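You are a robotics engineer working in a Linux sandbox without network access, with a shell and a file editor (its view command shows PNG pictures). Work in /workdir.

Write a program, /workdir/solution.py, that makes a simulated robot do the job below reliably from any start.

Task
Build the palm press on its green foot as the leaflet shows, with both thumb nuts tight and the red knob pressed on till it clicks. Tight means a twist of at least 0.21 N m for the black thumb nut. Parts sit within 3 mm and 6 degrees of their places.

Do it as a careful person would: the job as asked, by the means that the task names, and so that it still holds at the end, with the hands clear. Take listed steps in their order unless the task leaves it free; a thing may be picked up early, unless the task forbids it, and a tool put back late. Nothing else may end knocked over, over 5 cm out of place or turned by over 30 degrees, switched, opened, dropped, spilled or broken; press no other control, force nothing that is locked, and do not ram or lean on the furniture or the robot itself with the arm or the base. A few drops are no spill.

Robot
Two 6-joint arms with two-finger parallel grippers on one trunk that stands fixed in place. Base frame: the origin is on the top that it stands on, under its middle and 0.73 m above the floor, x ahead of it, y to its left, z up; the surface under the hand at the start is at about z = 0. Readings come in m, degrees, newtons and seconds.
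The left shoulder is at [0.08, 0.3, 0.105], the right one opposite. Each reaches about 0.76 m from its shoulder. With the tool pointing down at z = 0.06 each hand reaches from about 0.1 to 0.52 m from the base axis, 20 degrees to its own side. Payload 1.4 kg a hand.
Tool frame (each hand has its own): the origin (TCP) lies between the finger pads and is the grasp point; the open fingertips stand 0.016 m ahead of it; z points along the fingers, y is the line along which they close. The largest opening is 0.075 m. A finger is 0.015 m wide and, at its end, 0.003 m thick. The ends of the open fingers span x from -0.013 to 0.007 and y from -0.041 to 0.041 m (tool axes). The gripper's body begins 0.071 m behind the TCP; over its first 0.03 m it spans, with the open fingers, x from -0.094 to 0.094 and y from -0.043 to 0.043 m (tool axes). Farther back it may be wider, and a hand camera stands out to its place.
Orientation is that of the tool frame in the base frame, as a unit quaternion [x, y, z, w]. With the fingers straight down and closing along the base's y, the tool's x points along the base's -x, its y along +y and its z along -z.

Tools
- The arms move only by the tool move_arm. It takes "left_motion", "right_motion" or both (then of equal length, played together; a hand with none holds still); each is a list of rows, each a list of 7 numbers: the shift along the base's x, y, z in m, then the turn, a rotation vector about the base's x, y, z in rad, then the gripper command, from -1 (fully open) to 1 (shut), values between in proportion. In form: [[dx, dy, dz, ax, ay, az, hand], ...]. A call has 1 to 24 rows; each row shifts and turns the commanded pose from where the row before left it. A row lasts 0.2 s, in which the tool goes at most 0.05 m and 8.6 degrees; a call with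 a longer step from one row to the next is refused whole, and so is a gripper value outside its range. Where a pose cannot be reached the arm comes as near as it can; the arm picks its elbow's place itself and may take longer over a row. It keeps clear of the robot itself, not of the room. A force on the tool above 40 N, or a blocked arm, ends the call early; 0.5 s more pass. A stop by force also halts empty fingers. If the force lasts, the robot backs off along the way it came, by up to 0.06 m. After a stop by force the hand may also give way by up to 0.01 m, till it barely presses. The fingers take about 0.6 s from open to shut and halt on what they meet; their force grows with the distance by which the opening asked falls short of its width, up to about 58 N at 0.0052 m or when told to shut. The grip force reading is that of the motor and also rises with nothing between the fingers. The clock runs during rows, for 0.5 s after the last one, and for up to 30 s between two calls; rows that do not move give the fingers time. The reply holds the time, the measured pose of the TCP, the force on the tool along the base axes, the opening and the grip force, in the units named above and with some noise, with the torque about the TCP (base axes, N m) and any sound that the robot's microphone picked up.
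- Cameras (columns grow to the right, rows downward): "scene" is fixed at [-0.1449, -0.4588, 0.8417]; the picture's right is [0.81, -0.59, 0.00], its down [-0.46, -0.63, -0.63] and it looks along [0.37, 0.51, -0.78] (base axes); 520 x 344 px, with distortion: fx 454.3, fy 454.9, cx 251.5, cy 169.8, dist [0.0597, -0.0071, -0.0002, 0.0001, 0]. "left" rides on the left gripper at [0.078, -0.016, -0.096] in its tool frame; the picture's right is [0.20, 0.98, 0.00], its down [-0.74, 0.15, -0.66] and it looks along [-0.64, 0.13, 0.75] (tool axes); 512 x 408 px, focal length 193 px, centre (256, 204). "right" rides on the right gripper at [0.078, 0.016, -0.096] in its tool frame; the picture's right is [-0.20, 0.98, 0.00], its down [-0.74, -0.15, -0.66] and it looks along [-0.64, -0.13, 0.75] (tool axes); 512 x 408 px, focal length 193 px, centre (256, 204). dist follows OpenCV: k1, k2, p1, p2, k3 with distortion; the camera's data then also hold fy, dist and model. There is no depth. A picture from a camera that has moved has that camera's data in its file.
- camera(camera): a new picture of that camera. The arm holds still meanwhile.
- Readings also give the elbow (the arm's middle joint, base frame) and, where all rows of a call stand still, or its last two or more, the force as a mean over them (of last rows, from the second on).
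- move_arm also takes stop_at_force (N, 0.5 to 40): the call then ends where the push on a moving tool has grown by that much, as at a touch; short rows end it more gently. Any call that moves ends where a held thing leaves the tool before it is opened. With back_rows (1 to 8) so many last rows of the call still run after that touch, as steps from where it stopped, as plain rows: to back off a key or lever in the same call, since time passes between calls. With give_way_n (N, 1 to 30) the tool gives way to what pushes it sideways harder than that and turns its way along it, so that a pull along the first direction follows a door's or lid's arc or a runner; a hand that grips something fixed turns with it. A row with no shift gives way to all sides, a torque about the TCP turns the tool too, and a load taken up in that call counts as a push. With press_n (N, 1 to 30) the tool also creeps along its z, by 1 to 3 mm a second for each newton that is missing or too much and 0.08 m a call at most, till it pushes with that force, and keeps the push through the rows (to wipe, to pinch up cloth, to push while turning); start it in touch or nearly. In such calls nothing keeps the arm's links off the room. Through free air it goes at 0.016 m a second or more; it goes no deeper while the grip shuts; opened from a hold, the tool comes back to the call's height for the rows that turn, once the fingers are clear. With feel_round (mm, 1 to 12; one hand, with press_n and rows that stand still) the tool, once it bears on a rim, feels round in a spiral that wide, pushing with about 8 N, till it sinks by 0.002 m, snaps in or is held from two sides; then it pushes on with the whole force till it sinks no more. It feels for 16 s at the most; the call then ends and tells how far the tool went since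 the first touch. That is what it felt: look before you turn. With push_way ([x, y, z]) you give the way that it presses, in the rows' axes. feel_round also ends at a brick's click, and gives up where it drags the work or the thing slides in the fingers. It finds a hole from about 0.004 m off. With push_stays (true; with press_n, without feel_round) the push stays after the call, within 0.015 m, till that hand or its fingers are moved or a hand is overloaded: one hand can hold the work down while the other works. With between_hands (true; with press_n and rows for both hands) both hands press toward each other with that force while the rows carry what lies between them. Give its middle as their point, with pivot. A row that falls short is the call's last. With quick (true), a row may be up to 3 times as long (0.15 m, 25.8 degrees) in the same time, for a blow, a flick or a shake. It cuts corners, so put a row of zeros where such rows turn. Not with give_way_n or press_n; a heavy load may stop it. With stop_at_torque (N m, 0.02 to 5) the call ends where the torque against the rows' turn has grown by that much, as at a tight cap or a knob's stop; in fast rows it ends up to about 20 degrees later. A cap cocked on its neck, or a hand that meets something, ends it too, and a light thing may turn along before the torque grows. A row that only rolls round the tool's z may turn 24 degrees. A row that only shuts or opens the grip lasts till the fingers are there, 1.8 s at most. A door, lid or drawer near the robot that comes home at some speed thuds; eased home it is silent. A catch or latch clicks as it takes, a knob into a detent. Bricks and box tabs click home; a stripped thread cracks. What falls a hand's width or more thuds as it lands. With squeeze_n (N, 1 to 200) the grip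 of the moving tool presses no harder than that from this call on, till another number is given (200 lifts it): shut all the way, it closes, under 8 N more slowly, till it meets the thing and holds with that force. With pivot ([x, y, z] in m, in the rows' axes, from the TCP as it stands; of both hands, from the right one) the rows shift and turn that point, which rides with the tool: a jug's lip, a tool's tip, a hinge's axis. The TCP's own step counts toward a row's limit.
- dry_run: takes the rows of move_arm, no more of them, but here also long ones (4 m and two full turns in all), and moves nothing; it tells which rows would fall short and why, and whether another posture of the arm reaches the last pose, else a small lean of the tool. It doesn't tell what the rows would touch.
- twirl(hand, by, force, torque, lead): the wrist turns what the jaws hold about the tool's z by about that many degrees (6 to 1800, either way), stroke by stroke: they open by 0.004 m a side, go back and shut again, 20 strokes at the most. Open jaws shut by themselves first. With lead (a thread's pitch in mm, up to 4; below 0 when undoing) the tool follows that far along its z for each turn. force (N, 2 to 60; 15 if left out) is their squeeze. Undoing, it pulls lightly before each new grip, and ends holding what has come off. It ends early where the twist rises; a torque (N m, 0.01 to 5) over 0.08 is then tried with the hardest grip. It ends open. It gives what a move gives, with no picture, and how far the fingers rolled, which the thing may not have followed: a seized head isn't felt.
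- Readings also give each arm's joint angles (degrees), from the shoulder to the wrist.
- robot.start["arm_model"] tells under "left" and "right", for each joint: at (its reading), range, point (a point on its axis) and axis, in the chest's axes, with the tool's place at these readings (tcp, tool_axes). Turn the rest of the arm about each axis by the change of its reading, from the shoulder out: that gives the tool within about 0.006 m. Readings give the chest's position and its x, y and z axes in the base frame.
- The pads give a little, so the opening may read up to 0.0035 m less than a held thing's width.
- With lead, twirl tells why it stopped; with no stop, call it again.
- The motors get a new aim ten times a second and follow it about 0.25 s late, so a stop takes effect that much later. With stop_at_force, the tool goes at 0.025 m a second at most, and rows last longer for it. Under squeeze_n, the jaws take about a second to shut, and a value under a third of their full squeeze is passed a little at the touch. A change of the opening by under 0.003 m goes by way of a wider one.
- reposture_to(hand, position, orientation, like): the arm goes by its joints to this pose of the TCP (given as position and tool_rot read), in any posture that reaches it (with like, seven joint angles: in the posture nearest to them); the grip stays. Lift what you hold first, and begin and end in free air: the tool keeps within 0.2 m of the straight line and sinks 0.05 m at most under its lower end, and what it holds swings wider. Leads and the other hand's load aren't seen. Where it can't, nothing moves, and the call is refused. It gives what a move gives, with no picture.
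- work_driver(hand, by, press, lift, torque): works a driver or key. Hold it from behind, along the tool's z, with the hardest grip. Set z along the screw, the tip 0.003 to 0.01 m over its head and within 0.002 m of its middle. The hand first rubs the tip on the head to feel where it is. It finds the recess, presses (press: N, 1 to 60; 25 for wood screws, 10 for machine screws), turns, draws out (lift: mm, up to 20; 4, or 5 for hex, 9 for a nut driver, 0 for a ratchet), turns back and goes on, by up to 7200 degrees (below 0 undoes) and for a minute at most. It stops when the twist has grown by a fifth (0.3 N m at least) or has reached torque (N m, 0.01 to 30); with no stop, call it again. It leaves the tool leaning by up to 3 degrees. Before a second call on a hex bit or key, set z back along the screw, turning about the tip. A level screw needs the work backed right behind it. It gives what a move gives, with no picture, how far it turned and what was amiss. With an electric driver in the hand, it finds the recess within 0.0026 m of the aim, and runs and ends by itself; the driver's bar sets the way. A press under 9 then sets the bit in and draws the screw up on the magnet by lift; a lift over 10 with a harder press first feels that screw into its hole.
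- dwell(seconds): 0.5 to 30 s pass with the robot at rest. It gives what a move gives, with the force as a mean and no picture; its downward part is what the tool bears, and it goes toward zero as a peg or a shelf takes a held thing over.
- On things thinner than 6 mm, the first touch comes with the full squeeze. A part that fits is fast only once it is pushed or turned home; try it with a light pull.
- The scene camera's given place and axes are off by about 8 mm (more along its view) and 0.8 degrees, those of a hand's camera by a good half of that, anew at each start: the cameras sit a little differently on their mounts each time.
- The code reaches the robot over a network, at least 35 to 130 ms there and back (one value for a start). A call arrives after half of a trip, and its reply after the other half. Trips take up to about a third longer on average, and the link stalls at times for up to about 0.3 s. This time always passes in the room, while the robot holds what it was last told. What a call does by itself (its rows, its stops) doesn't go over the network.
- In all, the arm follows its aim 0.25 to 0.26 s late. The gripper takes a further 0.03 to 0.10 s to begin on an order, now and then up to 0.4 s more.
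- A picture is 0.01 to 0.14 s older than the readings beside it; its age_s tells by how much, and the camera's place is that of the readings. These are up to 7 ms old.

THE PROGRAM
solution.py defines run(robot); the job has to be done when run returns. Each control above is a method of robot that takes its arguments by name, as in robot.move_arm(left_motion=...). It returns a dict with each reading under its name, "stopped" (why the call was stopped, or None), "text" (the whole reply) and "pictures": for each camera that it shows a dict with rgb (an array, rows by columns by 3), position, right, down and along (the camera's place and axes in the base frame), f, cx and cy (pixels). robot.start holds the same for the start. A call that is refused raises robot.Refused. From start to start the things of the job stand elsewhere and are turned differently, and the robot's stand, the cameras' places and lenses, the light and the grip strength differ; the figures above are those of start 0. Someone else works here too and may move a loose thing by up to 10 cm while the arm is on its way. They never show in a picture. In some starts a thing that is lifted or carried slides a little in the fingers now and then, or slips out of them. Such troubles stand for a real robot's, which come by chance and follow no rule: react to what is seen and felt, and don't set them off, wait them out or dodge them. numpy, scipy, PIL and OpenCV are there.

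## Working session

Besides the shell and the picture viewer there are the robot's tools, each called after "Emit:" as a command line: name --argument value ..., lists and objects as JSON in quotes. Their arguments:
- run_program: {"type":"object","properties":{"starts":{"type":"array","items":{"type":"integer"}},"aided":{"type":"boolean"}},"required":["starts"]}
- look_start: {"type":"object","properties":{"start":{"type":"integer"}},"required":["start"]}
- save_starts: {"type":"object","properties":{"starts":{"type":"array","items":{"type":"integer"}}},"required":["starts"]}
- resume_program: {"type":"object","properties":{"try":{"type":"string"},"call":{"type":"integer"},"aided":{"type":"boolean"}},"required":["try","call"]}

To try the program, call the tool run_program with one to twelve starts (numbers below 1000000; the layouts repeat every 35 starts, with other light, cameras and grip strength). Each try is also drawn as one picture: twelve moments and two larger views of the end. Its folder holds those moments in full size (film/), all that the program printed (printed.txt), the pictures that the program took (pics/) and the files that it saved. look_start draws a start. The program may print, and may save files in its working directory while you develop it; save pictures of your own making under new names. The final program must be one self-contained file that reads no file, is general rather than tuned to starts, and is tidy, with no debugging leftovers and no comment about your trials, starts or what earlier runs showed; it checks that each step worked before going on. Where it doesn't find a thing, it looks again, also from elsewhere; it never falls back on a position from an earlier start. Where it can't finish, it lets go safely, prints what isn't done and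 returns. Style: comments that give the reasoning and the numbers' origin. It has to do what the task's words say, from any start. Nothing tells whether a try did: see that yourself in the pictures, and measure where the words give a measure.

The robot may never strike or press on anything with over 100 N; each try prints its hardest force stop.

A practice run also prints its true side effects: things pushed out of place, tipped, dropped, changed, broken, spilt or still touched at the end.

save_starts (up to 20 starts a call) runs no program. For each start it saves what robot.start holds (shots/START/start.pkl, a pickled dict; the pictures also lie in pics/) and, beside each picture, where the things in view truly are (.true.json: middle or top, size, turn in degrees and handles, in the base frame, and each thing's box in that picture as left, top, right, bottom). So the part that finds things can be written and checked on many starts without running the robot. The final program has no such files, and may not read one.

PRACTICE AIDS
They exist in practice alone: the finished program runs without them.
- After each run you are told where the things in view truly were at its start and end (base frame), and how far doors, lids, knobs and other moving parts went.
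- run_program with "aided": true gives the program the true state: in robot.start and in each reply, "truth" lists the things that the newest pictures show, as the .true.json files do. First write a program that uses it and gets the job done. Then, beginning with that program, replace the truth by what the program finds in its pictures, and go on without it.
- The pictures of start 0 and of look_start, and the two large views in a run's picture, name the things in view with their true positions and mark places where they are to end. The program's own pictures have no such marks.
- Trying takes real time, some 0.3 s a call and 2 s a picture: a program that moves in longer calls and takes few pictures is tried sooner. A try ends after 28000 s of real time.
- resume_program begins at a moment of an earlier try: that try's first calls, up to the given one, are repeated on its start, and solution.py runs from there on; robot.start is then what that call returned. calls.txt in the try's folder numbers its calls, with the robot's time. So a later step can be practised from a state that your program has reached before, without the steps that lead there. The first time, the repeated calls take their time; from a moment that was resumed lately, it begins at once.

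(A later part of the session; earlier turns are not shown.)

```bash
cd /workdir && cat src/e_calibration.py src/f_search.py
```

```text
# ---------------------------------------------------------------- calibration

def measure_bench_colour(arm, views):
    """Most of what lies just before the robot is bare bench, so the median is its colour."""
    plan, colours = Plan((0.1, -0.4), (0.4, 0.4), 5 * MM), []
    for view in views:
        pixels = plan.pixels(view, 0)
        colours.append(sample(view.rgb, pixels)[sample(view.clear, pixels) > 0])
    arm.bench_colour = np.median(np.vstack(colours), axis=0).astype(np.float32)


def fit_fingers(arm, views):
    """Find the camera on its mount from the outline of the open fingers.

    The fingers are dark and keep still while the background changes, so a bright
    percentile over the views shows them against a plain ground.
    """
    view = views[0]
    image = np.percentile([each.rgb for each in views], 75, axis=0).astype(np.float32)
    image = cv2.GaussianBlur(image, (0, 0), 0.6)
    grey = image.mean(2).astype(np.uint8)
    dark = grey < cv2.threshold(grey, 0, 1, cv2.THRESH_OTSU)[0]
    edges = np.vstack([line_points(*(MM * np.array([start, end]) + (0, view.opening / 2, 0))
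                                   * (1, side, 1), count)
                       for start, end, count in FINGER_OUTLINE for side in (-1, 1)])
    fits = []
    for nearer in (-8 * MM, 0, 8 * MM):
        start = arm.given_mount @ pose(nearer * UP)
        mask = view.outline_mask(hand_pieces(view.opening), start)
        shift = best_shift(dark - 0.5, mask, 45)
        # The middle of a finger is about 0.1 m from the lens.
        start = start @ pose([*(-shift * 0.1 / view.focus), 0])
        fits.append(fit_camera(view, image, (edges[:, :3], edges[:, 3:]), start, ERROR_SPREADS[1],
                               (16, 12, 9, 6, 4, 3, 2, 2)))
    mount, information, support = max(fits, key=lambda fit: fit[2].mean())
    note('fingers', arm.name, support.mean(), step_between(arm.given_mount, mount) / ([MM] * 3 + [DEG] * 3))  #DBG
    arm.finger_fit = mount, information
    arm.errors[1] = step_between(arm.given_mount, mount)


def spot_foot(views):
    """The foot, to within the uncalibrated arms' 3 cm: the one green plate of its size."""
    plan, best, found = Plan((0.0, -0.65), (0.55, 0.65), 4 * MM), 0.55, None
    plate, (x, y) = SHAPES["foot"][0], plan.offsets(0.125)
    for view in views:
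        green = sample(view.colour("green") * view.clear, plan.pixels(view, plate.high))
        for heading in DEG * np.arange(0, 180, 10):
            cos, sin = np.cos(heading), np.sin(heading)
            beyond = np.maximum(abs(x * cos + y * sin) - plate.half_x,
                                abs(y * cos - x * sin) - plate.half_y)
            scores = (mean_under(green, beyond < 0)
                      - mean_under(green, (beyond > 10 * MM) & (beyond < 25 * MM)))
            scores[plan.places[..., 0] > 0.42] = 0  # farther out stands the leaflet's drawing
            if scores.max() > best:
                best, place = scores.max(), plan.places.reshape(-1, 2)[scores.argmax()]
                found = Thing("foot", pose([*place, 0], turn(heading * UP)))
    note('foot', best, found and found.frame[:2])  #DBG
    return found


def match_foot_roughly(view, foot):
    """Measure a camera's pose that may be 40 pixels off, by the foot's green outline."""
    green = view.colour("green")
    plate = Thing("foot", foot.frame)
    plate.solids = plate.solids[:1]
    outline = [plate.edges(view.eye)[0]]
    view.foot_fit = None
    if view.shows(outline[0]).mean() < 0.4:
        return
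    shift = best_shift((green - 0.5) * view.clear, view.outline_mask(outline), 50)
    middle = view.project(foot.place) - view.centre
    expected, seen = np.r_[middle, view.focus], np.r_[middle + shift, view.focus]
    view.frame = view.frame @ pose(axes=turn(np.cross(seen / norm(seen),
                                                      expected / norm(expected))))
    points, tangents = visible_edges(view, plate)
    inside = cv2.erode(view.outline_mask(outline), np.ones((5, 5), np.uint8))
    if len(points):
        rim = sample(inside, view.project(points)[None], cv2.INTER_NEAREST)[0] == 0
        camera, information, support = fit_camera(
            view, 100 * green, (points[rim], tangents[rim]), view.frame,
            [15 * MM] * 3 + [5 * DEG] * 3, (16, 12, 9, 6, 6))
        if support.sum() > 30:  # shadows shift the whole outline, so it counts for a tenth
            view.foot_fit = camera, information / 10


def match_foot(view, foot, others=()):
    """Measure the camera's pose against the foot's edges; keep it if enough of them match."""
    camera, information, support = fit_camera(
        view, view.smooth(), visible_edges(view, foot, others), view.frame,
        [5 * MM] * 3 + [2 * DEG] * 3, (4, 3, 3, 2, 2, 2))
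    good = support.sum() > max(40, 0.3 * len(support))
    view.foot_fit = (camera, information) if good else None


def whitener(information, floor):
    """Turns a pose's error into standard deviations, allowing for a floor of other errors."""
    spread = np.linalg.inv(information + np.eye(6)) + np.diag(np.square(floor))
    return np.linalg.cholesky(np.linalg.inv(spread)).T


def fit_errors(arm, views):
    """Fit the arm's errors to its views of the foot and of its own fingers.

    Returns how many views agree with the result.
    """
    views = [view for view in views if view.foot_fit]
    # The error model leaves about 0.3 mm and 0.08 degrees unexplained.
    scales = [whitener(view.foot_fit[1], [0.3 * MM] * 3 + [0.08 * DEG] * 3) for view in views]
    finger_scale = whitener(arm.finger_fit[1], [0.2 * MM] * 3 + [0.1 * DEG] * 3)

    def misses(scores):
        errors = USUAL_ERRORS + ERROR_SPREADS * scores.reshape(5, 6)
        mount = arm.mount(errors)
        return np.array([finger_scale @ step_between(arm.finger_fit[0], mount)] + [
            scale @ step_between(view.foot_fit[0], arm.tool_at(view.posture, errors) @ mount)
            for view, scale in zip(views, scales)])

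    scores = ((arm.errors - USUAL_ERRORS) / ERROR_SPREADS).ravel()
    for _ in range(3):
        miss = misses(scores)
        slopes = np.array([(misses(scores + 0.01 * unit) - miss).ravel() / 0.01
                           for unit in np.eye(30)]).T
        weights = np.ones(len(miss))
        for _ in range(8):  # reweighting drops a view that has locked onto the wrong edges
            weighted = slopes.T * np.repeat(weights, 6)
            change = -np.linalg.solve(weighted @ slopes + np.eye(30),
                                      weighted @ miss.ravel() + scores)
            left = np.square(miss + (slopes @ change).reshape(-1, 6)).sum(1)
            weights = 1 / (1 + (left / max(15, 2 * np.median(left))) ** 2)
        scores = scores + change
    arm.errors = USUAL_ERRORS + ERROR_SPREADS * scores.reshape(5, 6)
    note('errors', arm.name, left.round(0), 'prior', (scores ** 2).sum())  #DBG
    return int((left[1:] < 25).sum())


def centre_room(arms, foot):
    """Shift and turn the room's frame so that the two bases lie where they should, on average."""
    left, right = (carry(arm.stand(arm.errors), arm.base) for arm in arms)
    axes = turn(np.arctan2(*(left - right)[:2]) * UP)
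    change = pose((arms[0].base + arms[1].base - axes @ (left + right)) * (0.5, 0.5, 0), axes)
    foot.frame = change @ foot.frame
    for arm in arms:
        base = pose(arm.base)
        arm.errors[2] = step_between(base, change @ arm.stand(arm.errors) @ base)


def calibrate(arms, views, foot):
    """Calibrate both arms; returns for each how many of its views bear the result out."""
    own = {arm: [view for view in views if view.arm is arm] for arm in arms}
    for arm in arms:
        fit_fingers(arm, own[arm])
    for match in [match_foot_roughly] * 2 + [match_foot] * 3:
        centre_room(arms, foot)
        for view in views:
            view.follow_calibration()
            match(view, foot)
        agreeing = [fit_errors(arm, own[arm]) for arm in arms]
    for view in views:
        view.follow_calibration()
    return agreeing


def viewpoints(arm, target, count, allowed, avoid=(), lowest=0.175):
    """Joint angles, as unlike as can be, from which the camera has the target in full view."""
    bearing = np.arctan2(*(target - arm.base)[1::-1])
    options = []
    for roll, tilt, lean, height, column in itertools.product(
            DEG * np.arange(-90, 91, 30), DEG * np.array([5, 15, 25, 40]),
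            DEG * np.array([-20, 0, 20]), (lowest, lowest + 0.05), (-0.45, 0, 0.45)):
        axes = hand_axes(bearing, tilt, lean) @ turn(roll * UP)
        camera = pose(height * UP, axes) @ arm.given_mount
        # The fingers fill the picture from just above its middle down; aim above them.
        ray = camera[:3, :3] @ [column, -0.6, 1]
        if ray[2] > -0.6 * norm(ray):
            continue
        spot = camera[:3, 3] + ray * (target[2] - camera[2, 3]) / ray[2]
        tool = pose(target - spot + height * UP, axes)
        joints = arm.joints_for(tool)
        if spare_angle(joints) > DEG and allowed(arm, joints):
            options.append(joints)
    chosen = list(avoid) or options[:1]
    while options and len(chosen) < len(avoid) + count:
        # Roll spans three times the range of the other joints, so it is scaled down.
        gaps = norm((np.array(options)[:, None] - chosen) * (1, 1, 1, 1, 1, 0.4)).min(1)
        chosen.append(options.pop(int(gaps.argmax())))
    return sorted(chosen[len(avoid):], key=lambda joints: joints[5])


# ---------------------------------------------------------------- finding things

# Scores for outline, colour and edges together; a chance likeness seldom gets over 0.045.
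CLEAR_SCORE, FAINT_SCORE = 0.062, 0.048


def mosaics(views, plan, heights, in_the_way=()):
    """The views' tones laid onto level planes and averaged, steep and near views first.

    Only what truly lies in a plane comes out sharp in it. Tall pieces in the way are left out.
    """
    sums = np.zeros((len(heights), *plan.places.shape[:2], 4), np.float32)
    for view in views:
        rows, columns = np.indices(view.clear.shape)
        rays = np.dstack([columns - view.centre[0], rows - view.centre[1], view.focus + 0 * rows])
        steep = np.maximum(-rays @ view.frame[2, :3] / norm(rays), 0)
        clear = view.clear > view.outline_mask(in_the_way)
        weight = (clear * steep ** 4 / view.eye[2] ** 2).astype(np.float32)
        weighted = cv2.merge([tone * weight for tone in view.tones()] + [weight])
        lens = np.array([[view.focus, 0, view.centre[0]], [0, view.focus, view.centre[1]], UP])
        for total, height in zip(sums, heights):
            cells = [[0, plan.cell, plan.least[0]], [plan.cell, 0, plan.least[1]], height * UP, UP]
            total += cv2.warpPerspective(weighted, lens @ inverse(view.frame)[:3] @ cells,
                                         total.shape[1::-1],
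                                         flags=cv2.INTER_LINEAR | cv2.WARP_INVERSE_MAP)
    return np.moveaxis(sums[..., :3] / (sums[..., 3:] + 1e-3), -1, 1)


def footprint(thing, cell):
    """A thing near the origin as it is seen from high above: white on black, rows along x."""
    half = int(norm(carry(thing.frame, thing.hull)[:, :2]).max() / cell) + 4
    image = np.zeros((2 * half + 1,) * 2, np.uint8)
    for points in thing.pieces():
        sixteenths = np.rint(16 * (points[:, 1::-1] / cell + half)).astype(np.int32)
        cv2.fillConvexPoly(image, cv2.convexHull(sixteenths), 255, shift=4)
    if thing.kind in ("sleeve", "nut") and thing.looks_round:  # the bore is their clearest mark
        image[np.hypot(*(np.indices(image.shape) - half)) * cell < thing.solids[-1].radius] = 0
    return image


def sightings(thing, tones, plan, free):
    """The likeliest poses, by outline and colour, of a thing that is given resting at the origin."""
    field = edge_field(np.dstack(tones) * (70, 140, 210), False)  # hues vary less than brightness
    colour = COLOURS[LOOKS[thing.kind][0]](*tones)
    headings, scores = DEG * np.arange(0, 360, 360 if thing.looks_round else 6), []
    for heading in headings:
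        inside = footprint(Thing(thing.kind, spun(pose(), heading) @ thing.frame), plan.cell)
        outline = edge_field(inside[..., None], False)
        along = sum(cv2.filter2D(field[..., i], -1, outline[..., i]) for i in (0, 1))
        scores.append(along / norm(outline).sum() * mean_under(colour, inside) * free)
    scores = np.array(scores)
    for _ in range(10):
        heading, *cell = np.unravel_index(scores.argmax(), scores.shape)
        place = plan.places[tuple(cell)]
        yield scores.max(), spun(pose([*place, 0]), headings[heading]) @ thing.frame
        scores[(np.cos(headings - headings[heading]) > 0.9)[:, None, None]
               & (norm(plan.places - place) < 15 * MM)] = 0


def leaflet_fronts(shares, plan):
    """For each column of the plan, the x at which the bench gives way to a leaflet."""
    paper = mean_under(shares, np.ones((3, 3))) > 0.5
    paper[plan.places[..., 0] < 0.35] = False  # nearer, what is pale is robot or kit
    paper[-1] = True
    # The median passes over steel parts, which are as pale as paper but narrow.
    fronts = plan.places[paper.argmax(0), 0, 0]
    fronts = median_filter(fronts, int(0.15 / plan.cell), mode="nearest")
    return minimum_filter1d(fronts, int(0.03 / plan.cell))


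def best_views(thing, views, others):
    """The five nearest views that show most of a thing."""
    def shows_most(view):
        return len(visible_edges(view, thing, others)[0]) > len(unhidden_edges(view, thing)[0]) / 2

    return sorted(filter(shows_most, views), key=lambda view: norm(view.eye - thing.place))[:5]


def lose(part, why, *hints):
    """Mark a part as missing; returns the failure that tells of it."""
    part.hints, part.fitted = [part.frame, *hints], False
    part.frame = part.step_done = None
    return Failed(f"the {part.kind} {why}")


class Bench:
    """The foot, the parts, and all else that the hands have to keep clear of."""

    def __init__(self, views, foot):
        self.foot = foot
        self.parts = [Thing(kind) for kind in (*LOOKS, "sleeve", "nut")]
        self.fixed = [Thing("robot", pose()), Thing("ledges", pose())]
        self.plan = plan = Plan((-0.06, -0.9), (0.66, 0.7), 2 * MM)
        paper, wood = (COLOURS[name](*mosaics(views, plan, [0])[0]) for name in ("paper", "wood"))
        self.fronts = leaflet_fronts(paper, plan)
        walled = paper[abs(plan.places[:, 0, 0] - 0.25) < 0.1].mean(0) > 0.4
        self.wall = plan.places[0, walled & (plan.places[0, :, 1] < -0.42), 1].max(initial=-0.9)
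        # Wooden holders: their holes are closed, then all that is as narrow as a part is dropped.
        wood = (wood > 0.5).astype(np.uint8)
        for change, size in ((cv2.MORPH_CLOSE, 22 * MM), (cv2.MORPH_OPEN, 45 * MM)):
            wood = cv2.morphologyEx(wood, change, np.ones((int(size / plan.cell) | 1,) * 2))
        self.to_holders = plan.cell * np.minimum(cv2.distanceTransform(1 - wood, cv2.DIST_L2, 5), 1000)

    def things(self, *but):
        return [thing for thing in (self.foot, *self.parts)
                if thing.frame is not None and thing not in but]

    def loose(self):
        return [part for part in self.parts if part.frame is not None and not part.fitted]

    def missing(self):
        return [part for part in self.parts if part.frame is None]

    def distance(self, points, *but):
        """How far points are from everything but the named things; beyond 5 cm only roughly."""
        cells = np.rint((points[:, :2] - self.plan.least) / self.plan.cell).astype(int)
        rows, columns = np.clip(cells, 0, np.array(self.plan.places.shape[:2]) - 1).T
        x, y, z = points.T
        gaps = [0.89 * (self.fronts[columns] - x) + 0.45 * z,  # a leaflet leans back by 27 degrees
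                y - self.wall - 55 * MM,  # the joints' motors stand out sideways
                np.hypot(self.to_holders[rows, columns], np.maximum(z - 38 * MM, 0)),
                2 * z,  # the bench's height is known best, so half the gap to it will do
                *(thing.distance(points) for thing in self.fixed)]
        gaps = np.min(gaps, axis=0)
        for thing in self.things(*but):
            near = norm(points - thing.place) < thing.reach + 0.05
            if near.any():
                gaps[near] = np.minimum(gaps[near], thing.distance(points[near]))
        return gaps

    def free_cells(self, plan, height, *but):
        points = np.insert(plan.places.reshape(-1, 2), 2, height, axis=1)
        return (self.distance(points, *but) > 3 * MM).reshape(plan.places.shape[:2]).astype(np.uint8)

    def stopovers(self, part, arms, tilts):
        """Poses for a part on the most open spots that are handy for the arms."""
        plan = Plan((-0.05, -0.7), (0.6, 0.7), 5 * MM)
        low, high = (plan.cell * cv2.distanceTransform(self.free_cells(plan, height, part),
                                                       cv2.DIST_L2, 5) for height in (0.005, 0.07))
        scores = np.minimum(low, 0.06) + np.minimum(high, 0.12)  # the hand is wider at the top
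        scores[low < norm(part.hull[:, :2]).max() + 12 * MM] = -np.inf
        x, y = plan.places[..., 0], plan.places[..., 1] - self.foot.place[1]
        scores[(x < 0.1) | (y > 0.22) | (y < -0.32)] = -np.inf  # keep to the kit's own area
        # An arm is freest from 0.22 to 0.38 m off its base.
        strains = [np.maximum(abs(norm(plan.places - arm.base[:2]) - 0.3) - 0.08, 0) for arm in arms]
        frames = []
        for strain in strains + [np.mean(strains, axis=0)]:
            handy = scores - 0.4 * strain
            if np.isfinite(handy.max()):
                spot = plan.places.reshape(-1, 2)[handy.argmax()]
                scores[norm(plan.places - spot) < 0.04] = -np.inf
                headings = DEG * np.arange(0, 360, 15)
                # Laid in line with an arm, a round part can be tipped up by the wrist.
                if tilts[0] > 45 and part.kind != "bridge":
                    way = min((spot - arm.base[:2] for arm in arms), key=norm)
                    headings = np.arctan2(*way[::-1]) + DEG * np.array([0, 15, -15, 180, 165, 195])
                frames += [part.resting([*spot, 0], turn(heading * UP) @ turn([0, tilt * DEG, 0]))
                           for heading in headings for tilt in {*tilts, *np.negative(tilts)}]
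        return frames

    def likely_places(self, views, fallen):
        """Sightings of the missing kinds, and how to locate each. They stand on the bench, or
        have fallen and may then lie in any way, also on the foot or half on it.
        """
        plan = Plan((-0.06, self.foot.place[1] - 0.55), (0.6, self.foot.place[1] + 0.4), 2 * MM)
        on_bench = self.free_cells(plan, 5 * MM)
        on_foot = self.free_cells(plan, 27 * MM) & (
            self.free_cells(plan, 5 * MM, self.foot) > on_bench)
        floors = [(0, on_bench, locate_resting), (18 * MM, on_foot, locate_resting),
                  (10 * MM, on_bench | on_foot, locate_propped)]
        guesses, heights = [], []
        for kind in sorted({part.kind for part in self.missing()}):
            for tilt in LOOKS[kind][1] if fallen else [0]:
                count = 3 if (kind, tilt) in LYING_LONG else 2
                for floor, free, find in floors[:count if fallen else 1]:
                    thing = Thing(kind)
                    thing.frame = thing.resting(floor * UP, turn([tilt * DEG, 0, 0]))
                    guesses.append((thing, free, find))
                    heights.append(floor + LOOKS[kind][1][tilt] * MM)
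        passed_over = [points for thing in self.things() for points in thing.pieces()
                       if points[:, 2].max() > 0.05]
        if fallen:  # a leaflet's pale rim looks like a lying ram, a corner of the robot like a nut
            rim = np.c_[self.fronts, self.plan.places[0, :, 1], 0 * self.fronts][::10]
            passed_over += [np.vstack([ends, np.add(ends, (0.1, 0, 0))])
                            for ends in zip(rim, rim[1:])] + self.fixed[0].pieces()
        return [(score, Thing(guess.kind, frame), find) for (guess, free, find), tones
                in zip(guesses, mosaics(views, plan, heights, passed_over))
                for score, frame in sightings(guess, tones, plan, free) if score > 0.13]

    def credit(self, thing, views):
        """How far a sighting is believed: not if it lies deep in the foot, and less if only one
        view shows it or if that place has led to nothing before.
        """
        doubts = (len(views) < 2) + sum(norm(thing.middle - place) < 0.04 for part in self.missing()
                                        for place in part.sighted_at if part.kind == thing.kind)
        return 0.7 ** doubts * (self.foot.distance(carry(thing.frame, thing.hull)).min() > -0.01)

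    def find_missing(self, views, fallen, least_score):
        """Give each missing part the best pose that the views bear out, or else a hint."""
        hinted = [(0.4, Thing(part.kind, frame), locate_resting)
                  for part in self.missing() for frame in part.hints]
        known, checked = self.things(), []
        for score, thing, find in hinted + self.likely_places(views, fallen):
            near = best_views(thing, views, known)
            thing.frame, met = find(thing, near, 7 * MM, known)
            checked.append((score * met * self.credit(thing, near), met, thing))
        for score, met, thing in sorted(checked, key=lambda each: -each[0]):
            part = next((part for part in self.missing() if part.kind == thing.kind), None)
            taken = thing.place[2] < 0.05 and any(  # only on the press is one part above another
                norm((other.middle - thing.middle)[:2]) < 18 * MM for other in self.loose())
            if part and not taken:
                if met > thing.least_met and score > least_score:
                    if fallen:
                        thing.frame, _ = locate_tumbled(thing, best_views(thing, views, known),
                                                        7 * MM, known)
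                        part.sighted_at.append(thing.middle)
                    part.frame, part.tumbled = thing.frame, fallen
                note('sighted' if part.frame is not None else 'hinted', part.kind, thing.middle, thing.frame[2, 2], met, score / (met + 1e-9), len(views)) if part.frame is not None or not part.hints else None  #DBG
                part.hints = part.hints or [thing.frame]
```

```bash
cd /workdir && cat src/g_motion.py src/h_grasp.py
```

```text
# ---------------------------------------------------------------- moving about

# The parts' weights, from the force reading with and without them.
WEIGHTS = {"die": 0.75, "sleeve": 0.5, "bridge": 1.1, "nut": 0.1, "spring": 0.05, "ram": 1.2,
           "knob": 0.2}


def reachable_near(arm, tool):
    """Joints for a pose. Where the wrist or the reach run out, the tool swings outward: about
    the TCP or, close to the base, where the hand would meet the upper arm, about the wrist.
    """
    across = np.cross(carry(tool, -WRIST_TO_TCP) - arm.base, UP)
    pivot = carry(tool, -WRIST_TO_TCP * ramp(norm(across), 0.24, 0.16))
    for swing in DEG * np.arange(0, 60, 2):
        joints = arm.joints_for(pose(pivot, turn(across / norm(across) * swing))
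                                @ pose(-pivot) @ tool)
        if joints[3] <= HIGHEST[3] and joints[2] >= 28 * DEG:
            break
    return np.clip(joints, LOWEST, HIGHEST)


def straight(arm, start, end, spacing=0.02, swing=7 * DEG):
    """Joint angles along a straight line between two poses."""
    change = step_between(start, end)
    count = int(max(norm(change[:3]) / spacing, norm(change[3:]) / swing)) + 1
    return [reachable_near(arm, blend(start, end, (i + 1) / count)) for i in range(count)]


def sweep(arm, start, end):
    """Poses that lead from one to another round the arm's base, about a row apart.

    The hand turns about the vertical, so that what it carries stays upright, and it turns
    the way round that the roll joint allows.
    """
    offsets = np.array([tool[:3, 3] - arm.base for tool in (start, end)])
    polar = np.c_[norm(offsets[:, :2]), np.arctan2(offsets[:, 1], offsets[:, 0]), offsets[:, 2]]
    by_joints = (reachable_near(arm, end) - reachable_near(arm, start))[[0, 5]].sum()
    spin = np.arctan2(end[1, 1], end[0, 1]) - np.arctan2(start[1, 1], start[0, 1])
    spin += 2 * np.pi * np.round((by_joints - spin) / (2 * np.pi))
    rest = turn_of(start[:3, :3].T @ turn(-spin * UP) @ end[:3, :3])
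    count = int(max(norm(offsets[1] - offsets[0]) / 0.03, np.hypot(spin, norm(rest)) / (7 * DEG)))
    shares = np.linspace(0, 1, count + 2)[1:]
    return [pose(arm.base + (out * np.cos(bearing), out * np.sin(bearing), up),
                 turn(share * spin * UP) @ start[:3, :3] @ turn(share * rest))
            for share, (out, bearing, up) in zip(shares, np.linspace(*polar, count + 2)[1:])]


def route(arm, stops, height, least_height=None):
    """Joint angles that lead up, along some stops at a height, and down to the last of them.

    Given the least height for any pose, the route rises and sinks once, and no more than it must.
    """
    tops = [raised(tool, max(0, height - tool[2, 3])) for tool in stops]
    tools = tops[:1] + [tool for pair in zip(tops, tops[1:]) for tool in sweep(arm, *pair)]
    if least_height:
        needs = maximum_filter1d([least_height(tool) for tool in tools], 3)
        needs = np.minimum(np.maximum.accumulate(needs), np.maximum.accumulate(needs[::-1])[::-1])
        tools = [raised(tool, need - tool[2, 3]) for tool, need in zip(tools, needs)]
    tools = [stops[0], *tools, stops[-1]]
    return [joints for pair in zip(tools, tools[1:]) if not np.allclose(*pair)
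            for joints in straight(arm, *pair, 0.02 if arm.held else 0.04, 7.5 * DEG)]


def point_slopes(arm, joints, point):
    """How a point of the tool frame shifts with each joint's turn."""
    tool, points, ways = chain(arm.base, joints + arm.errors[0])
    return np.cross(ways, carry(tool, point) - points).T


def drive(arm, path, rest=0, learn=False, push=0.0):
    """Take the joints along a path, each aim lying ahead by what its friction holds back.

    Two rows of rest let the lag die away. In free air, what is then still missing can be
    learnt for the next move. A further strain bears the load, and presses down by a push.
    """
    passed = turned_at = arm.joints
    sides, aims = np.zeros(6), []
    upward = (WEIGHTS[arm.held.kind] if arm.held else 0) - push
    for joints in path + path[-1:] * rest:
        moving = abs(joints - passed) > 0.04 * DEG
        new_sides = np.where(moving, np.sign(joints - passed), sides)
        turned_at = np.where(new_sides != sides, passed, turned_at)
        passed, sides = np.where(moving, joints, passed), new_sides
        strain = upward * point_slopes(arm, joints, PAD)[2] / STIFFNESS
        aims.append(joints + arm.lead(joints, sides) + strain)
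    arm.target = path[-1]
    arm.send(arm.rows_through(aims))
    if learn:  # joints move in jerks of about 0.3 degrees, so shorter moves tell nothing
        missing = np.clip(arm.target - arm.joints, -0.5 * DEG, 0.5 * DEG)
        missing *= abs(passed - turned_at) > 0.35 * DEG
        arm.trims += 0.3 * missing * [sides > 0, sides < 0]


def glide(arm, tool, speed=0.05, **options):
    """Go straight to a pose, at a speed in m/s."""
    drive(arm, straight(arm, arm.tool_for(arm.joints), tool, 0.2 * speed, 3 * DEG), **options)


def home_in(arm, point, place, within):
    """Nudge a point of the tool frame to a place; its height counts least.

    Each joint that moves adds its own jerk, so as few as possible do: the wrist's two light
    ones (with a level hand, the elbow for its pitch), and the shoulder only for the height.
    """
    weights = np.array([1, 1, 0.3])
    for count in range(12):
        miss = place - carry(arm.tool, point)
        if norm(miss * weights) < within + 0.06 * MM * count:
            note('homed', count, miss / MM)  #DBG
            return
        if miss[2] < -7 * MM or count > 2 and norm(miss) > 6 * MM:
            break  # friction explains no such miss; the hand rests on something
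        slopes, change = point_slopes(arm, arm.joints, point), np.zeros(6)
        used = [1, 3 if abs(slopes[2, 3]) < 0.75 * norm(slopes[:, 3]) else 2, 4]
        if abs(np.linalg.solve(slopes[:, used], miss)[0] * slopes[2, 1]) < MM:
            used = used[1:]
        change[used] = np.linalg.pinv(weights[:, None] * slopes[:, used]) @ (weights * miss)
        change = np.clip(change, -2 * DEG, 2 * DEG) * (abs(change) > 0.07 * DEG)
        drive(arm, [arm.joints + change], rest=2, learn=True)
        note('  nudge', miss / MM, change / DEG, (arm.target - arm.joints) / DEG)  #DBG
    note('not homed', miss / MM, arm.trims / DEG)  #DBG
    if norm(place - carry(arm.tool, point)) > 3.5 * MM:
        raise Failed(f"the {arm.name} hand does not get where it is sent")


def set_opening(arm, opening, rows=3, **options):
    arm.grip = float(np.clip(1 - 2 * opening / WIDEST, -1, 1))
    arm.send([arm.aim] * rows, **options)


def link_gap(bench, arm, joints, *but):
    """How near the wrist and the forearm, some 35 mm in radius, come to anything."""
    elbow, pitch, swing = carry(arm.stand(arm.errors), chain(arm.base, joints + arm.errors[0])[1][2:5])
    points = np.vstack([np.linspace(elbow, pitch, 12), np.linspace(pitch, swing, 4)])
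    return bench.distance(points, *but).min() - 35 * MM


def clearance(bench, arm, joints):
    """How near the arm, its hand and its load would come to anything at these joint angles."""
    points = hand_surface(round(arm.opening, 2))
    if arm.held:
        points = np.vstack([points, carry(arm.in_hand, arm.held.hull)])
    return min(bench.distance(carry(arm.tool_for(joints), points), arm.held).min(),
               link_gap(bench, arm, joints, arm.held))


def at_middle(arm, tool):
    """The tool's pose swung round the arm's base to the open space between mast and leaflet."""
    bearing = -30 * DEG * arm.side
    swing = bearing - np.arctan2(*(tool[:3, 3] - arm.base)[1::-1])
    place = arm.base * (1, 1, 0) + turn(bearing * UP) @ [0.23, 0, 0]
    return pose(place, turn(swing * UP) @ tool[:3, :3])


def safety(bench, arm, path):
    """The share of the wanted clearance that a path keeps: 20 mm, or less near a tight end."""
    gaps = np.array([clearance(bench, arm, joints) for joints in path])
    places = np.array([chain(arm.base, joints)[0][:2, 3] for joints in path])
    wanted = np.minimum(0.02, np.minimum(*(gaps[end] - MM + 0.2 * norm(places - places[end])
                                           for end in (0, -1))))
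    return 1 - (np.maximum(wanted - gaps, 0) / np.maximum(wanted, 4 * MM)).max()


def guard_allows(arm, tool):
    """Whether the robot lets the arm come down into a pose, with some play for homing in.

    If not, the pose is barred. Should it still be the best there is, less play has to do.
    """
    joints = arm.joints_for(tool)
    play = 12 * MM / (1 + arm.failures_at(joints))
    around = [reachable_near(arm, pose(play * (turn(angle * UP)[0] - 0.4 * UP)) @ tool)
              for angle in DEG * np.arange(0, 360, 60)]
    if arm.can_follow(route(arm, [arm.goal, at_middle(arm, tool), tool], 0.17), around):
        return True
    arm.barred += 2 * [joints]
    note('guard refuses', tool[:3, 3], play / MM)  #DBG
    return False


def way_out(bench, arm):
    """The least level shift that gets the load out from under the robot's ledges or the bridge."""
    roofs = [Thing("ledges", pose())] + [part for part in bench.parts
                                         if part.kind == "bridge" and part.fitted]
    lifted = raised(arm.goal, 7 * MM)
    load = carry(lifted @ arm.in_hand, arm.held.hull)
    for far, angle in itertools.product(MM * np.arange(0, 61, 10), DEG * np.arange(0, 360, 30)):
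        shift = far * turn(angle * UP)[0]
        if all(roof.distance(load + shift).min() > 2 * MM for roof in roofs):
            path = straight(arm, lifted, pose(shift) @ lifted)
            if not far or clearance(bench, arm, path[-1]) > 2 * MM and arm.can_follow(path):
                return shift
    return 0 * UP


def find_way(bench, arm, end):
    """A path to a pose: direct if that is clear, else higher or by the middle.

    The empty hand goes over everything. A part is carried low, where a fall does least harm.
    """
    start = arm.goal
    if norm((end - start)[:2, 3]) < 10 * MM and norm(turn_of(inverse(start) @ end)) < 15 * DEG:
        return straight(arm, start, end, 0.01)
    load = carry(arm.in_hand, arm.held.hull) if arm.held else np.zeros((1, 3))
    hanging = max(-(load @ np.array([start[2, :3], end[2, :3]]).T).min(), 16 * MM)
    over_all = hanging + 0.025 + max(thing.top for thing in bench.things(arm.held))

    def least_height(tool):
        for height in np.arange(hanging + 0.045, over_all, 0.015):  # holders are 38 mm high
            if clearance(bench, arm, reachable_near(arm, raised(tool, height - tool[2, 3]))) > 0.021:
                return height
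        return over_all

    levels = [(over_all + more, None) for more in (0, 0.05, 0.1)]
    if arm.held:
        levels.insert(0, (over_all, least_height))
    best = 0.3, None
    for level, detour in itertools.product(levels, (False, True)):
        middles = [at_middle(arm, tool) for tool in (start, end) if detour]
        path = route(arm, [start, *middles, end], *level)
        share = safety(bench, arm, [arm.target] + path)
        if share > best[0] and arm.can_follow(path):
            best = share, path
            if share > 0.8:
                break
    note('travel', arm.name, end[:3, 3], 'safety', best[0], len(best[1] or []), levels.index(level), detour)  #DBG
    return best[1]


def travel(bench, arm, end, **options):
    way = find_way(bench, arm, end)
    if way is None:
        raise Failed(f"the {arm.name} arm has no clear way")
    drive(arm, way, **options)


# ---------------------------------------------------------------- choosing a grasp

Handling = collections.namedtuple("Handling", "width heights home entry approach")
Hold = collections.namedtuple("Hold", "in_hand width")
Grasp = collections.namedtuple("Grasp", "merit part arm hold lift put")

# For each part in mm: its width where it is gripped; heights on it for the pads, best first;
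# and the heights of its underside where it belongs, where it meets its seat on the way down,
# and where it is clear of all that stands round the seat.
HANDLING = {kind: Handling(*(MM * np.array(size) for size in sizes)) for kind, sizes in {
    "die": (26, [23, 12, 4], 10, 18, 25),
    "sleeve": (22, [50, 66, 76], 18, 123, 130),
    "bridge": (36, [13.5, 16], 93, 123, 130),
    "nut": (30, [15, 18, 11, 0], 116.5, 123, 130),
    "spring": (23, [19, 29], 109, 117, 124),
    "ram": (28, [86], 57, 117, 146),
    "knob": (42, [21, 26, 17], 147, 158, 165)}.items()}
BRIDGE_HOLDS = MM * np.array([0, -25, 25, -50, 50])  # along its length
SPARE, RELEASE = 14 * MM, 8 * MM  # the opening beyond a part's width, to take it and to let go
# At about 15 degrees the pads lie under the wrist, which then bears a push best.
BEST_TILT = 15 * DEG
# Tilts at which a part may be let go on the bench, best first. Squat ones right themselves.
STOPOVER_TILTS = {"die": [[0], [15, 30], [78, 90, 102, 114]], "nut": [[0], [12, 24], [82, 93, 104]],
                  "knob": [[0], [14], [60, 75], [90, 100]], "spring": [[0], [10, 20], [90]],
                  "sleeve": [[0], [90]], "ram": [[0], [84]], "bridge": [[0], [90]]}
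STROKE_STEP = 7.5 * DEG  # what one row turns a nut by


def holding(spot, tilt):
    """A part's pose in the tool frame. The hand tilts about the line between the pads."""
    axes = hand_axes(0, tilt)
    return inverse(pose(spot - axes @ PAD, axes))


def possible_holds(part, squared):
    """Ways to hold a part, each with a liking from 0 to 1, best first."""
    sizes, tilts = HANDLING[part.kind], DEG * np.arange(-40, 61, 10)
    spots = BRIDGE_HOLDS if part.kind == "bridge" else [0]
    by_sides = Hold(pose(-part.height / 2 * UP), sizes.width)
    by_faces = Hold(pose(axes=np.eye(3)[[1, 2, 0]]) @ by_sides.in_hand, round(part.height, 3))
    if part.kind == "bridge" and not part.upright:  # it is righted by way of standing on an end
        return [(1, Hold(holding(0 * UP, tilt * DEG) @ middle, width))
                for middle, width in (by_sides, by_faces)
                for tilt in range(5, 360, 10) if 30 < tilt % 90 < 60]
    if not part.upright:
        fallen = np.arccos(np.clip(part.frame[2, 2], -1, 1))
        tilts = {round((way * fallen + tilt + np.pi) % (2 * np.pi) - np.pi, 3)
                 for way in (-1, 1) for tilt in DEG * np.arange(-42, 61, 6)}
        spots = (-4 * MM, 4 * MM)  # above the axis, for the fingertips to clear the bench
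    holds = [((1 - 0.12 * rank - 6 * abs(x)) * (0.3 + 0.7 * np.exp(-abs(tilt - BEST_TILT) / 3)),
              Hold(holding([x, 0, height], tilt), sizes.width))
             for rank, height in enumerate(sizes.heights) for tilt in tilts for x in spots]
    if part.kind == "bridge" and not squared:  # its round bushing can be taken from any side
        holds += [(0.6, Hold(spun(holding(26.5 * MM * UP, tilt * DEG), heading * DEG), 18 * MM))
                  for tilt in (0, 10, -10) for heading in range(30, 151, 20)]
    if part.kind == "ram" and not (squared or part.upright):  # its collar may be out of reach
        holds += [(0.5, Hold(holding([1.3 * x, 0, height], tilt), 12 * MM))
                  for height in (60 * MM, 40 * MM, 20 * MM) for tilt in tilts for x in spots]
    if part.kind in ("die", "nut") and not (squared or part.looks_round):
        # One that has rolled against something can still be taken by its flat faces.
        holds += [(0.6, Hold(holding(4 * MM * UP, tilt * DEG) @ by_faces.in_hand, by_faces.width))
                  for tilt in (15, 0, -15, 30)]
    return sorted(holds, key=lambda each: -each[0])


def look_alikes(part, frame):
    """The poses of a part that cannot be told from this one."""
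    if part.kind == "bridge":
        return [frame, spun(frame, np.pi)]
    if abs(frame[2, 2]) > 0.9:
        return [spun(frame, angle * DEG) for angle in range(0, 360, 10)]
    # Of a lying part's turns, only two keep the fingers level.
    frames = [spun(frame, np.arctan2(frame[2, 1], frame[2, 0]) + half) for half in (0, np.pi)]
    return frames + [part.upended(each) for each in frames if part.kind in ("sleeve", "spring")]


@functools.lru_cache(maxsize=None)
def hand_round(width, spare):
    """Points on the hand, open round a part and shut on it, and their distance from the pads."""
    shut = hand_surface(width)
    points = np.vstack([hand_surface(width + spare),
                        shut[(shut[:, 2] < -15 * MM) & (shut[:, 2] > -58 * MM)]])
    return points, norm(points - PAD)


def hand_room(bench, part, tool, width, spare):
    """The room for the hand at a part: 0 is none, 1 is ample.

    Errors of angle count the more, the farther a point of the hand is from the pads.
    """
    hand, far = hand_round(width, spare)
    gaps = bench.distance(carry(tool, hand), part)
    return ((gaps - 0.5 * MM - 0.02 * far) / (2.5 * MM + 0.09 * far)).min()


def best_pose(bench, arm, part, frames, hold, rise, spare, least):
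    """Of some poses, the best to hold a part in, and up to a height above it.

    Returns (merit, pose). A merit of 1 means ample room for hand and joints; what does not
    beat the least one is passed over.
    """
    hand, options = hand_round(hold.width, spare)[0], []
    for frame in frames:
        tool = frame @ inverse(hold.in_hand)
        if (hand @ tool[2, :3]).min() + tool[2, 3] < 0:
            continue
        past_top = (part.hull @ frame[2, :3]).max() + frame[2, 3] + 0.02 - tool[2, 3]
        low, high = arm.joints_for(tool), arm.joints_for(raised(tool, max(rise, past_top)))
        reach = min(spare_angle(low), spare_angle(high)) / (6 * DEG) + 0.2
        ease = 1 - 0.03 * abs(low[5]) - 0.1 * abs(low[4])
        failures = arm.failures_at(low)
        options.append((min(reach, ease) * 0.3 ** failures * (failures < 7), frame, tool, low))
    best = 0, None
    for bound, frame, tool, low in sorted(options, key=lambda option: -option[0]):
        if bound <= max(best[0], least):
            break
        room = hand_room(bench, part, tool, hold.width, spare)
        if room > 0:
            room = min(room, link_gap(bench, arm, low, part) / 0.02)
        merit = bound * min(1, np.tanh(1.5 * room) / 0.9)
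        if merit > max(best[0], least):
            best = merit, frame
    return best


def choose_grasp(bench, arms, part, goals, rise, squared=False):
    """The grasp that best serves both to lift a part and to lower it into one of some poses."""
    best = Grasp(0, part, None, None, None, None)
    for (liking, hold), arm in itertools.product(possible_holds(part, squared), arms):
        if liking <= best.merit:
            break
        up, lift = best_pose(bench, arm, part, look_alikes(part, part.frame), hold, 0.03,
                             SPARE, best.merit / liking)
        if up:
            down, put = best_pose(bench, arm, part, goals, hold, rise, RELEASE,
                                  best.merit / liking / up)
            if down:
                best = Grasp(liking * up * down, part, arm, hold, lift, put)
    return best


def grasp_for_seat(bench, arms, part, seat):
    sizes = HANDLING[part.kind]
    return choose_grasp(bench, arms, part, look_alikes(part, seat), sizes.approach - sizes.home,
                        squared=True)


def grasp_for_stopover(bench, arms, part):
    """A grasp to stand a part on open bench. If a fallen one can't be, it is laid there."""
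    for tilts in STOPOVER_TILTS[part.kind]:
        grasp = choose_grasp(bench, arms, part, bench.stopovers(part, arms, tilts), 0.03)
        if grasp.merit or part.upright:
            break
    return grasp


def own_move(bench, arms, parts, seat):
    """The best move of one of the parts toward a seat, its worth, and whether it ends there."""
    direct = max((grasp_for_seat(bench, arms, part, seat) for part in parts),
                 key=lambda grasp: grasp.merit)
    part, frame = direct.part, direct.part.frame
    share = 0.2 if part.kind == "ram" else 0.5  # a detour is a risk, the more with the tall ram
    if direct.merit < share / 2:
        grasp = grasp_for_stopover(bench, arms, part)
        worth = share * grasp.merit
        if worth > direct.merit and part.upright:
            part.frame = grasp.put
            worth = min(worth, share * grasp_for_seat(bench, arms, part, seat).merit)
            part.frame = frame
        if worth > direct.merit:
            return grasp, worth, False
    return direct, direct.merit, True


def next_grasp(bench, arms, parts, seat):
    """What to move next to get one of the parts onto its seat, and whether it goes right there.

    If no grasp serves well at both ends, the part or one in its way is first set down elsewhere.
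    """
    best, worth, direct = own_move(bench, arms, parts, seat)
    ends = np.array([best.part.place[:2], seat[:2, 3]])
    away = {part: norm(part.place[:2] - ends).min() for part in bench.loose()}
    for other in sorted(away, key=away.get)[1:]:
        if worth > 0.15 or away[other] > 0.18:
            break
        grasp, frame = grasp_for_stopover(bench, arms, other), other.frame
        share = 0.2 if other.kind == "ram" else 0.5
        if share * grasp.merit > worth:
            other.frame = grasp.put
            then = share * min(grasp.merit, own_move(bench, arms, parts, seat)[1])
            other.frame = frame
            if then > worth:
                best, worth, direct = grasp, then, False
    if worth == 0:
        raise lose(best.part, "seems to be where no hand can get at it")
    return best, direct


def press_would_hide(bench, arms, part):
    """Whether a part that is at hand now would be hard to get at beside the finished press."""
    def ease():
        return choose_grasp(bench, arms, part, look_alikes(part, part.frame), 0.03).merit

    bench.fixed.append(Thing("press", bench.foot.frame))
    later = ease()
    bench.fixed.pop()
    return later < 0.15 and ease() > max(3 * later, 0.08)


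def choose_stroke(bench, arms, nut, sinking):
    """The arm and the tool's poses for the longest clockwise stroke about a nut's axis."""
    best, sizes = (0, None, []), HANDLING["nut"]
    for arm, tilt in itertools.product(arms, DEG * np.arange(0, 31, 5)):
        def possible(tool, arm=arm):
            joints = arm.joints_for(tool)
            return (spare_angle(joints) > 0 and link_gap(bench, arm, joints) > 0.015
                    and hand_room(bench, nut, raised(tool, -sinking), sizes.width, SPARE) > 0.25)

        bearing = np.arctan2(*(nut.place - arm.base)[1::-1])
        on_nut = inverse(holding(sizes.heights[0] * UP, tilt))
        tools = [spun(pose(nut.place), bearing - count * STROKE_STEP) @ on_nut
                 for count in range(-18, 19)]
        for good, stroke in itertools.groupby(tools, possible):
            stroke = list(stroke)
            merit = good * len(stroke) * (1 - tilt)  # an upright hand has more pad on the nut
            if merit > best[0]:
                best = merit, arm, stroke
    return best[1:]
```

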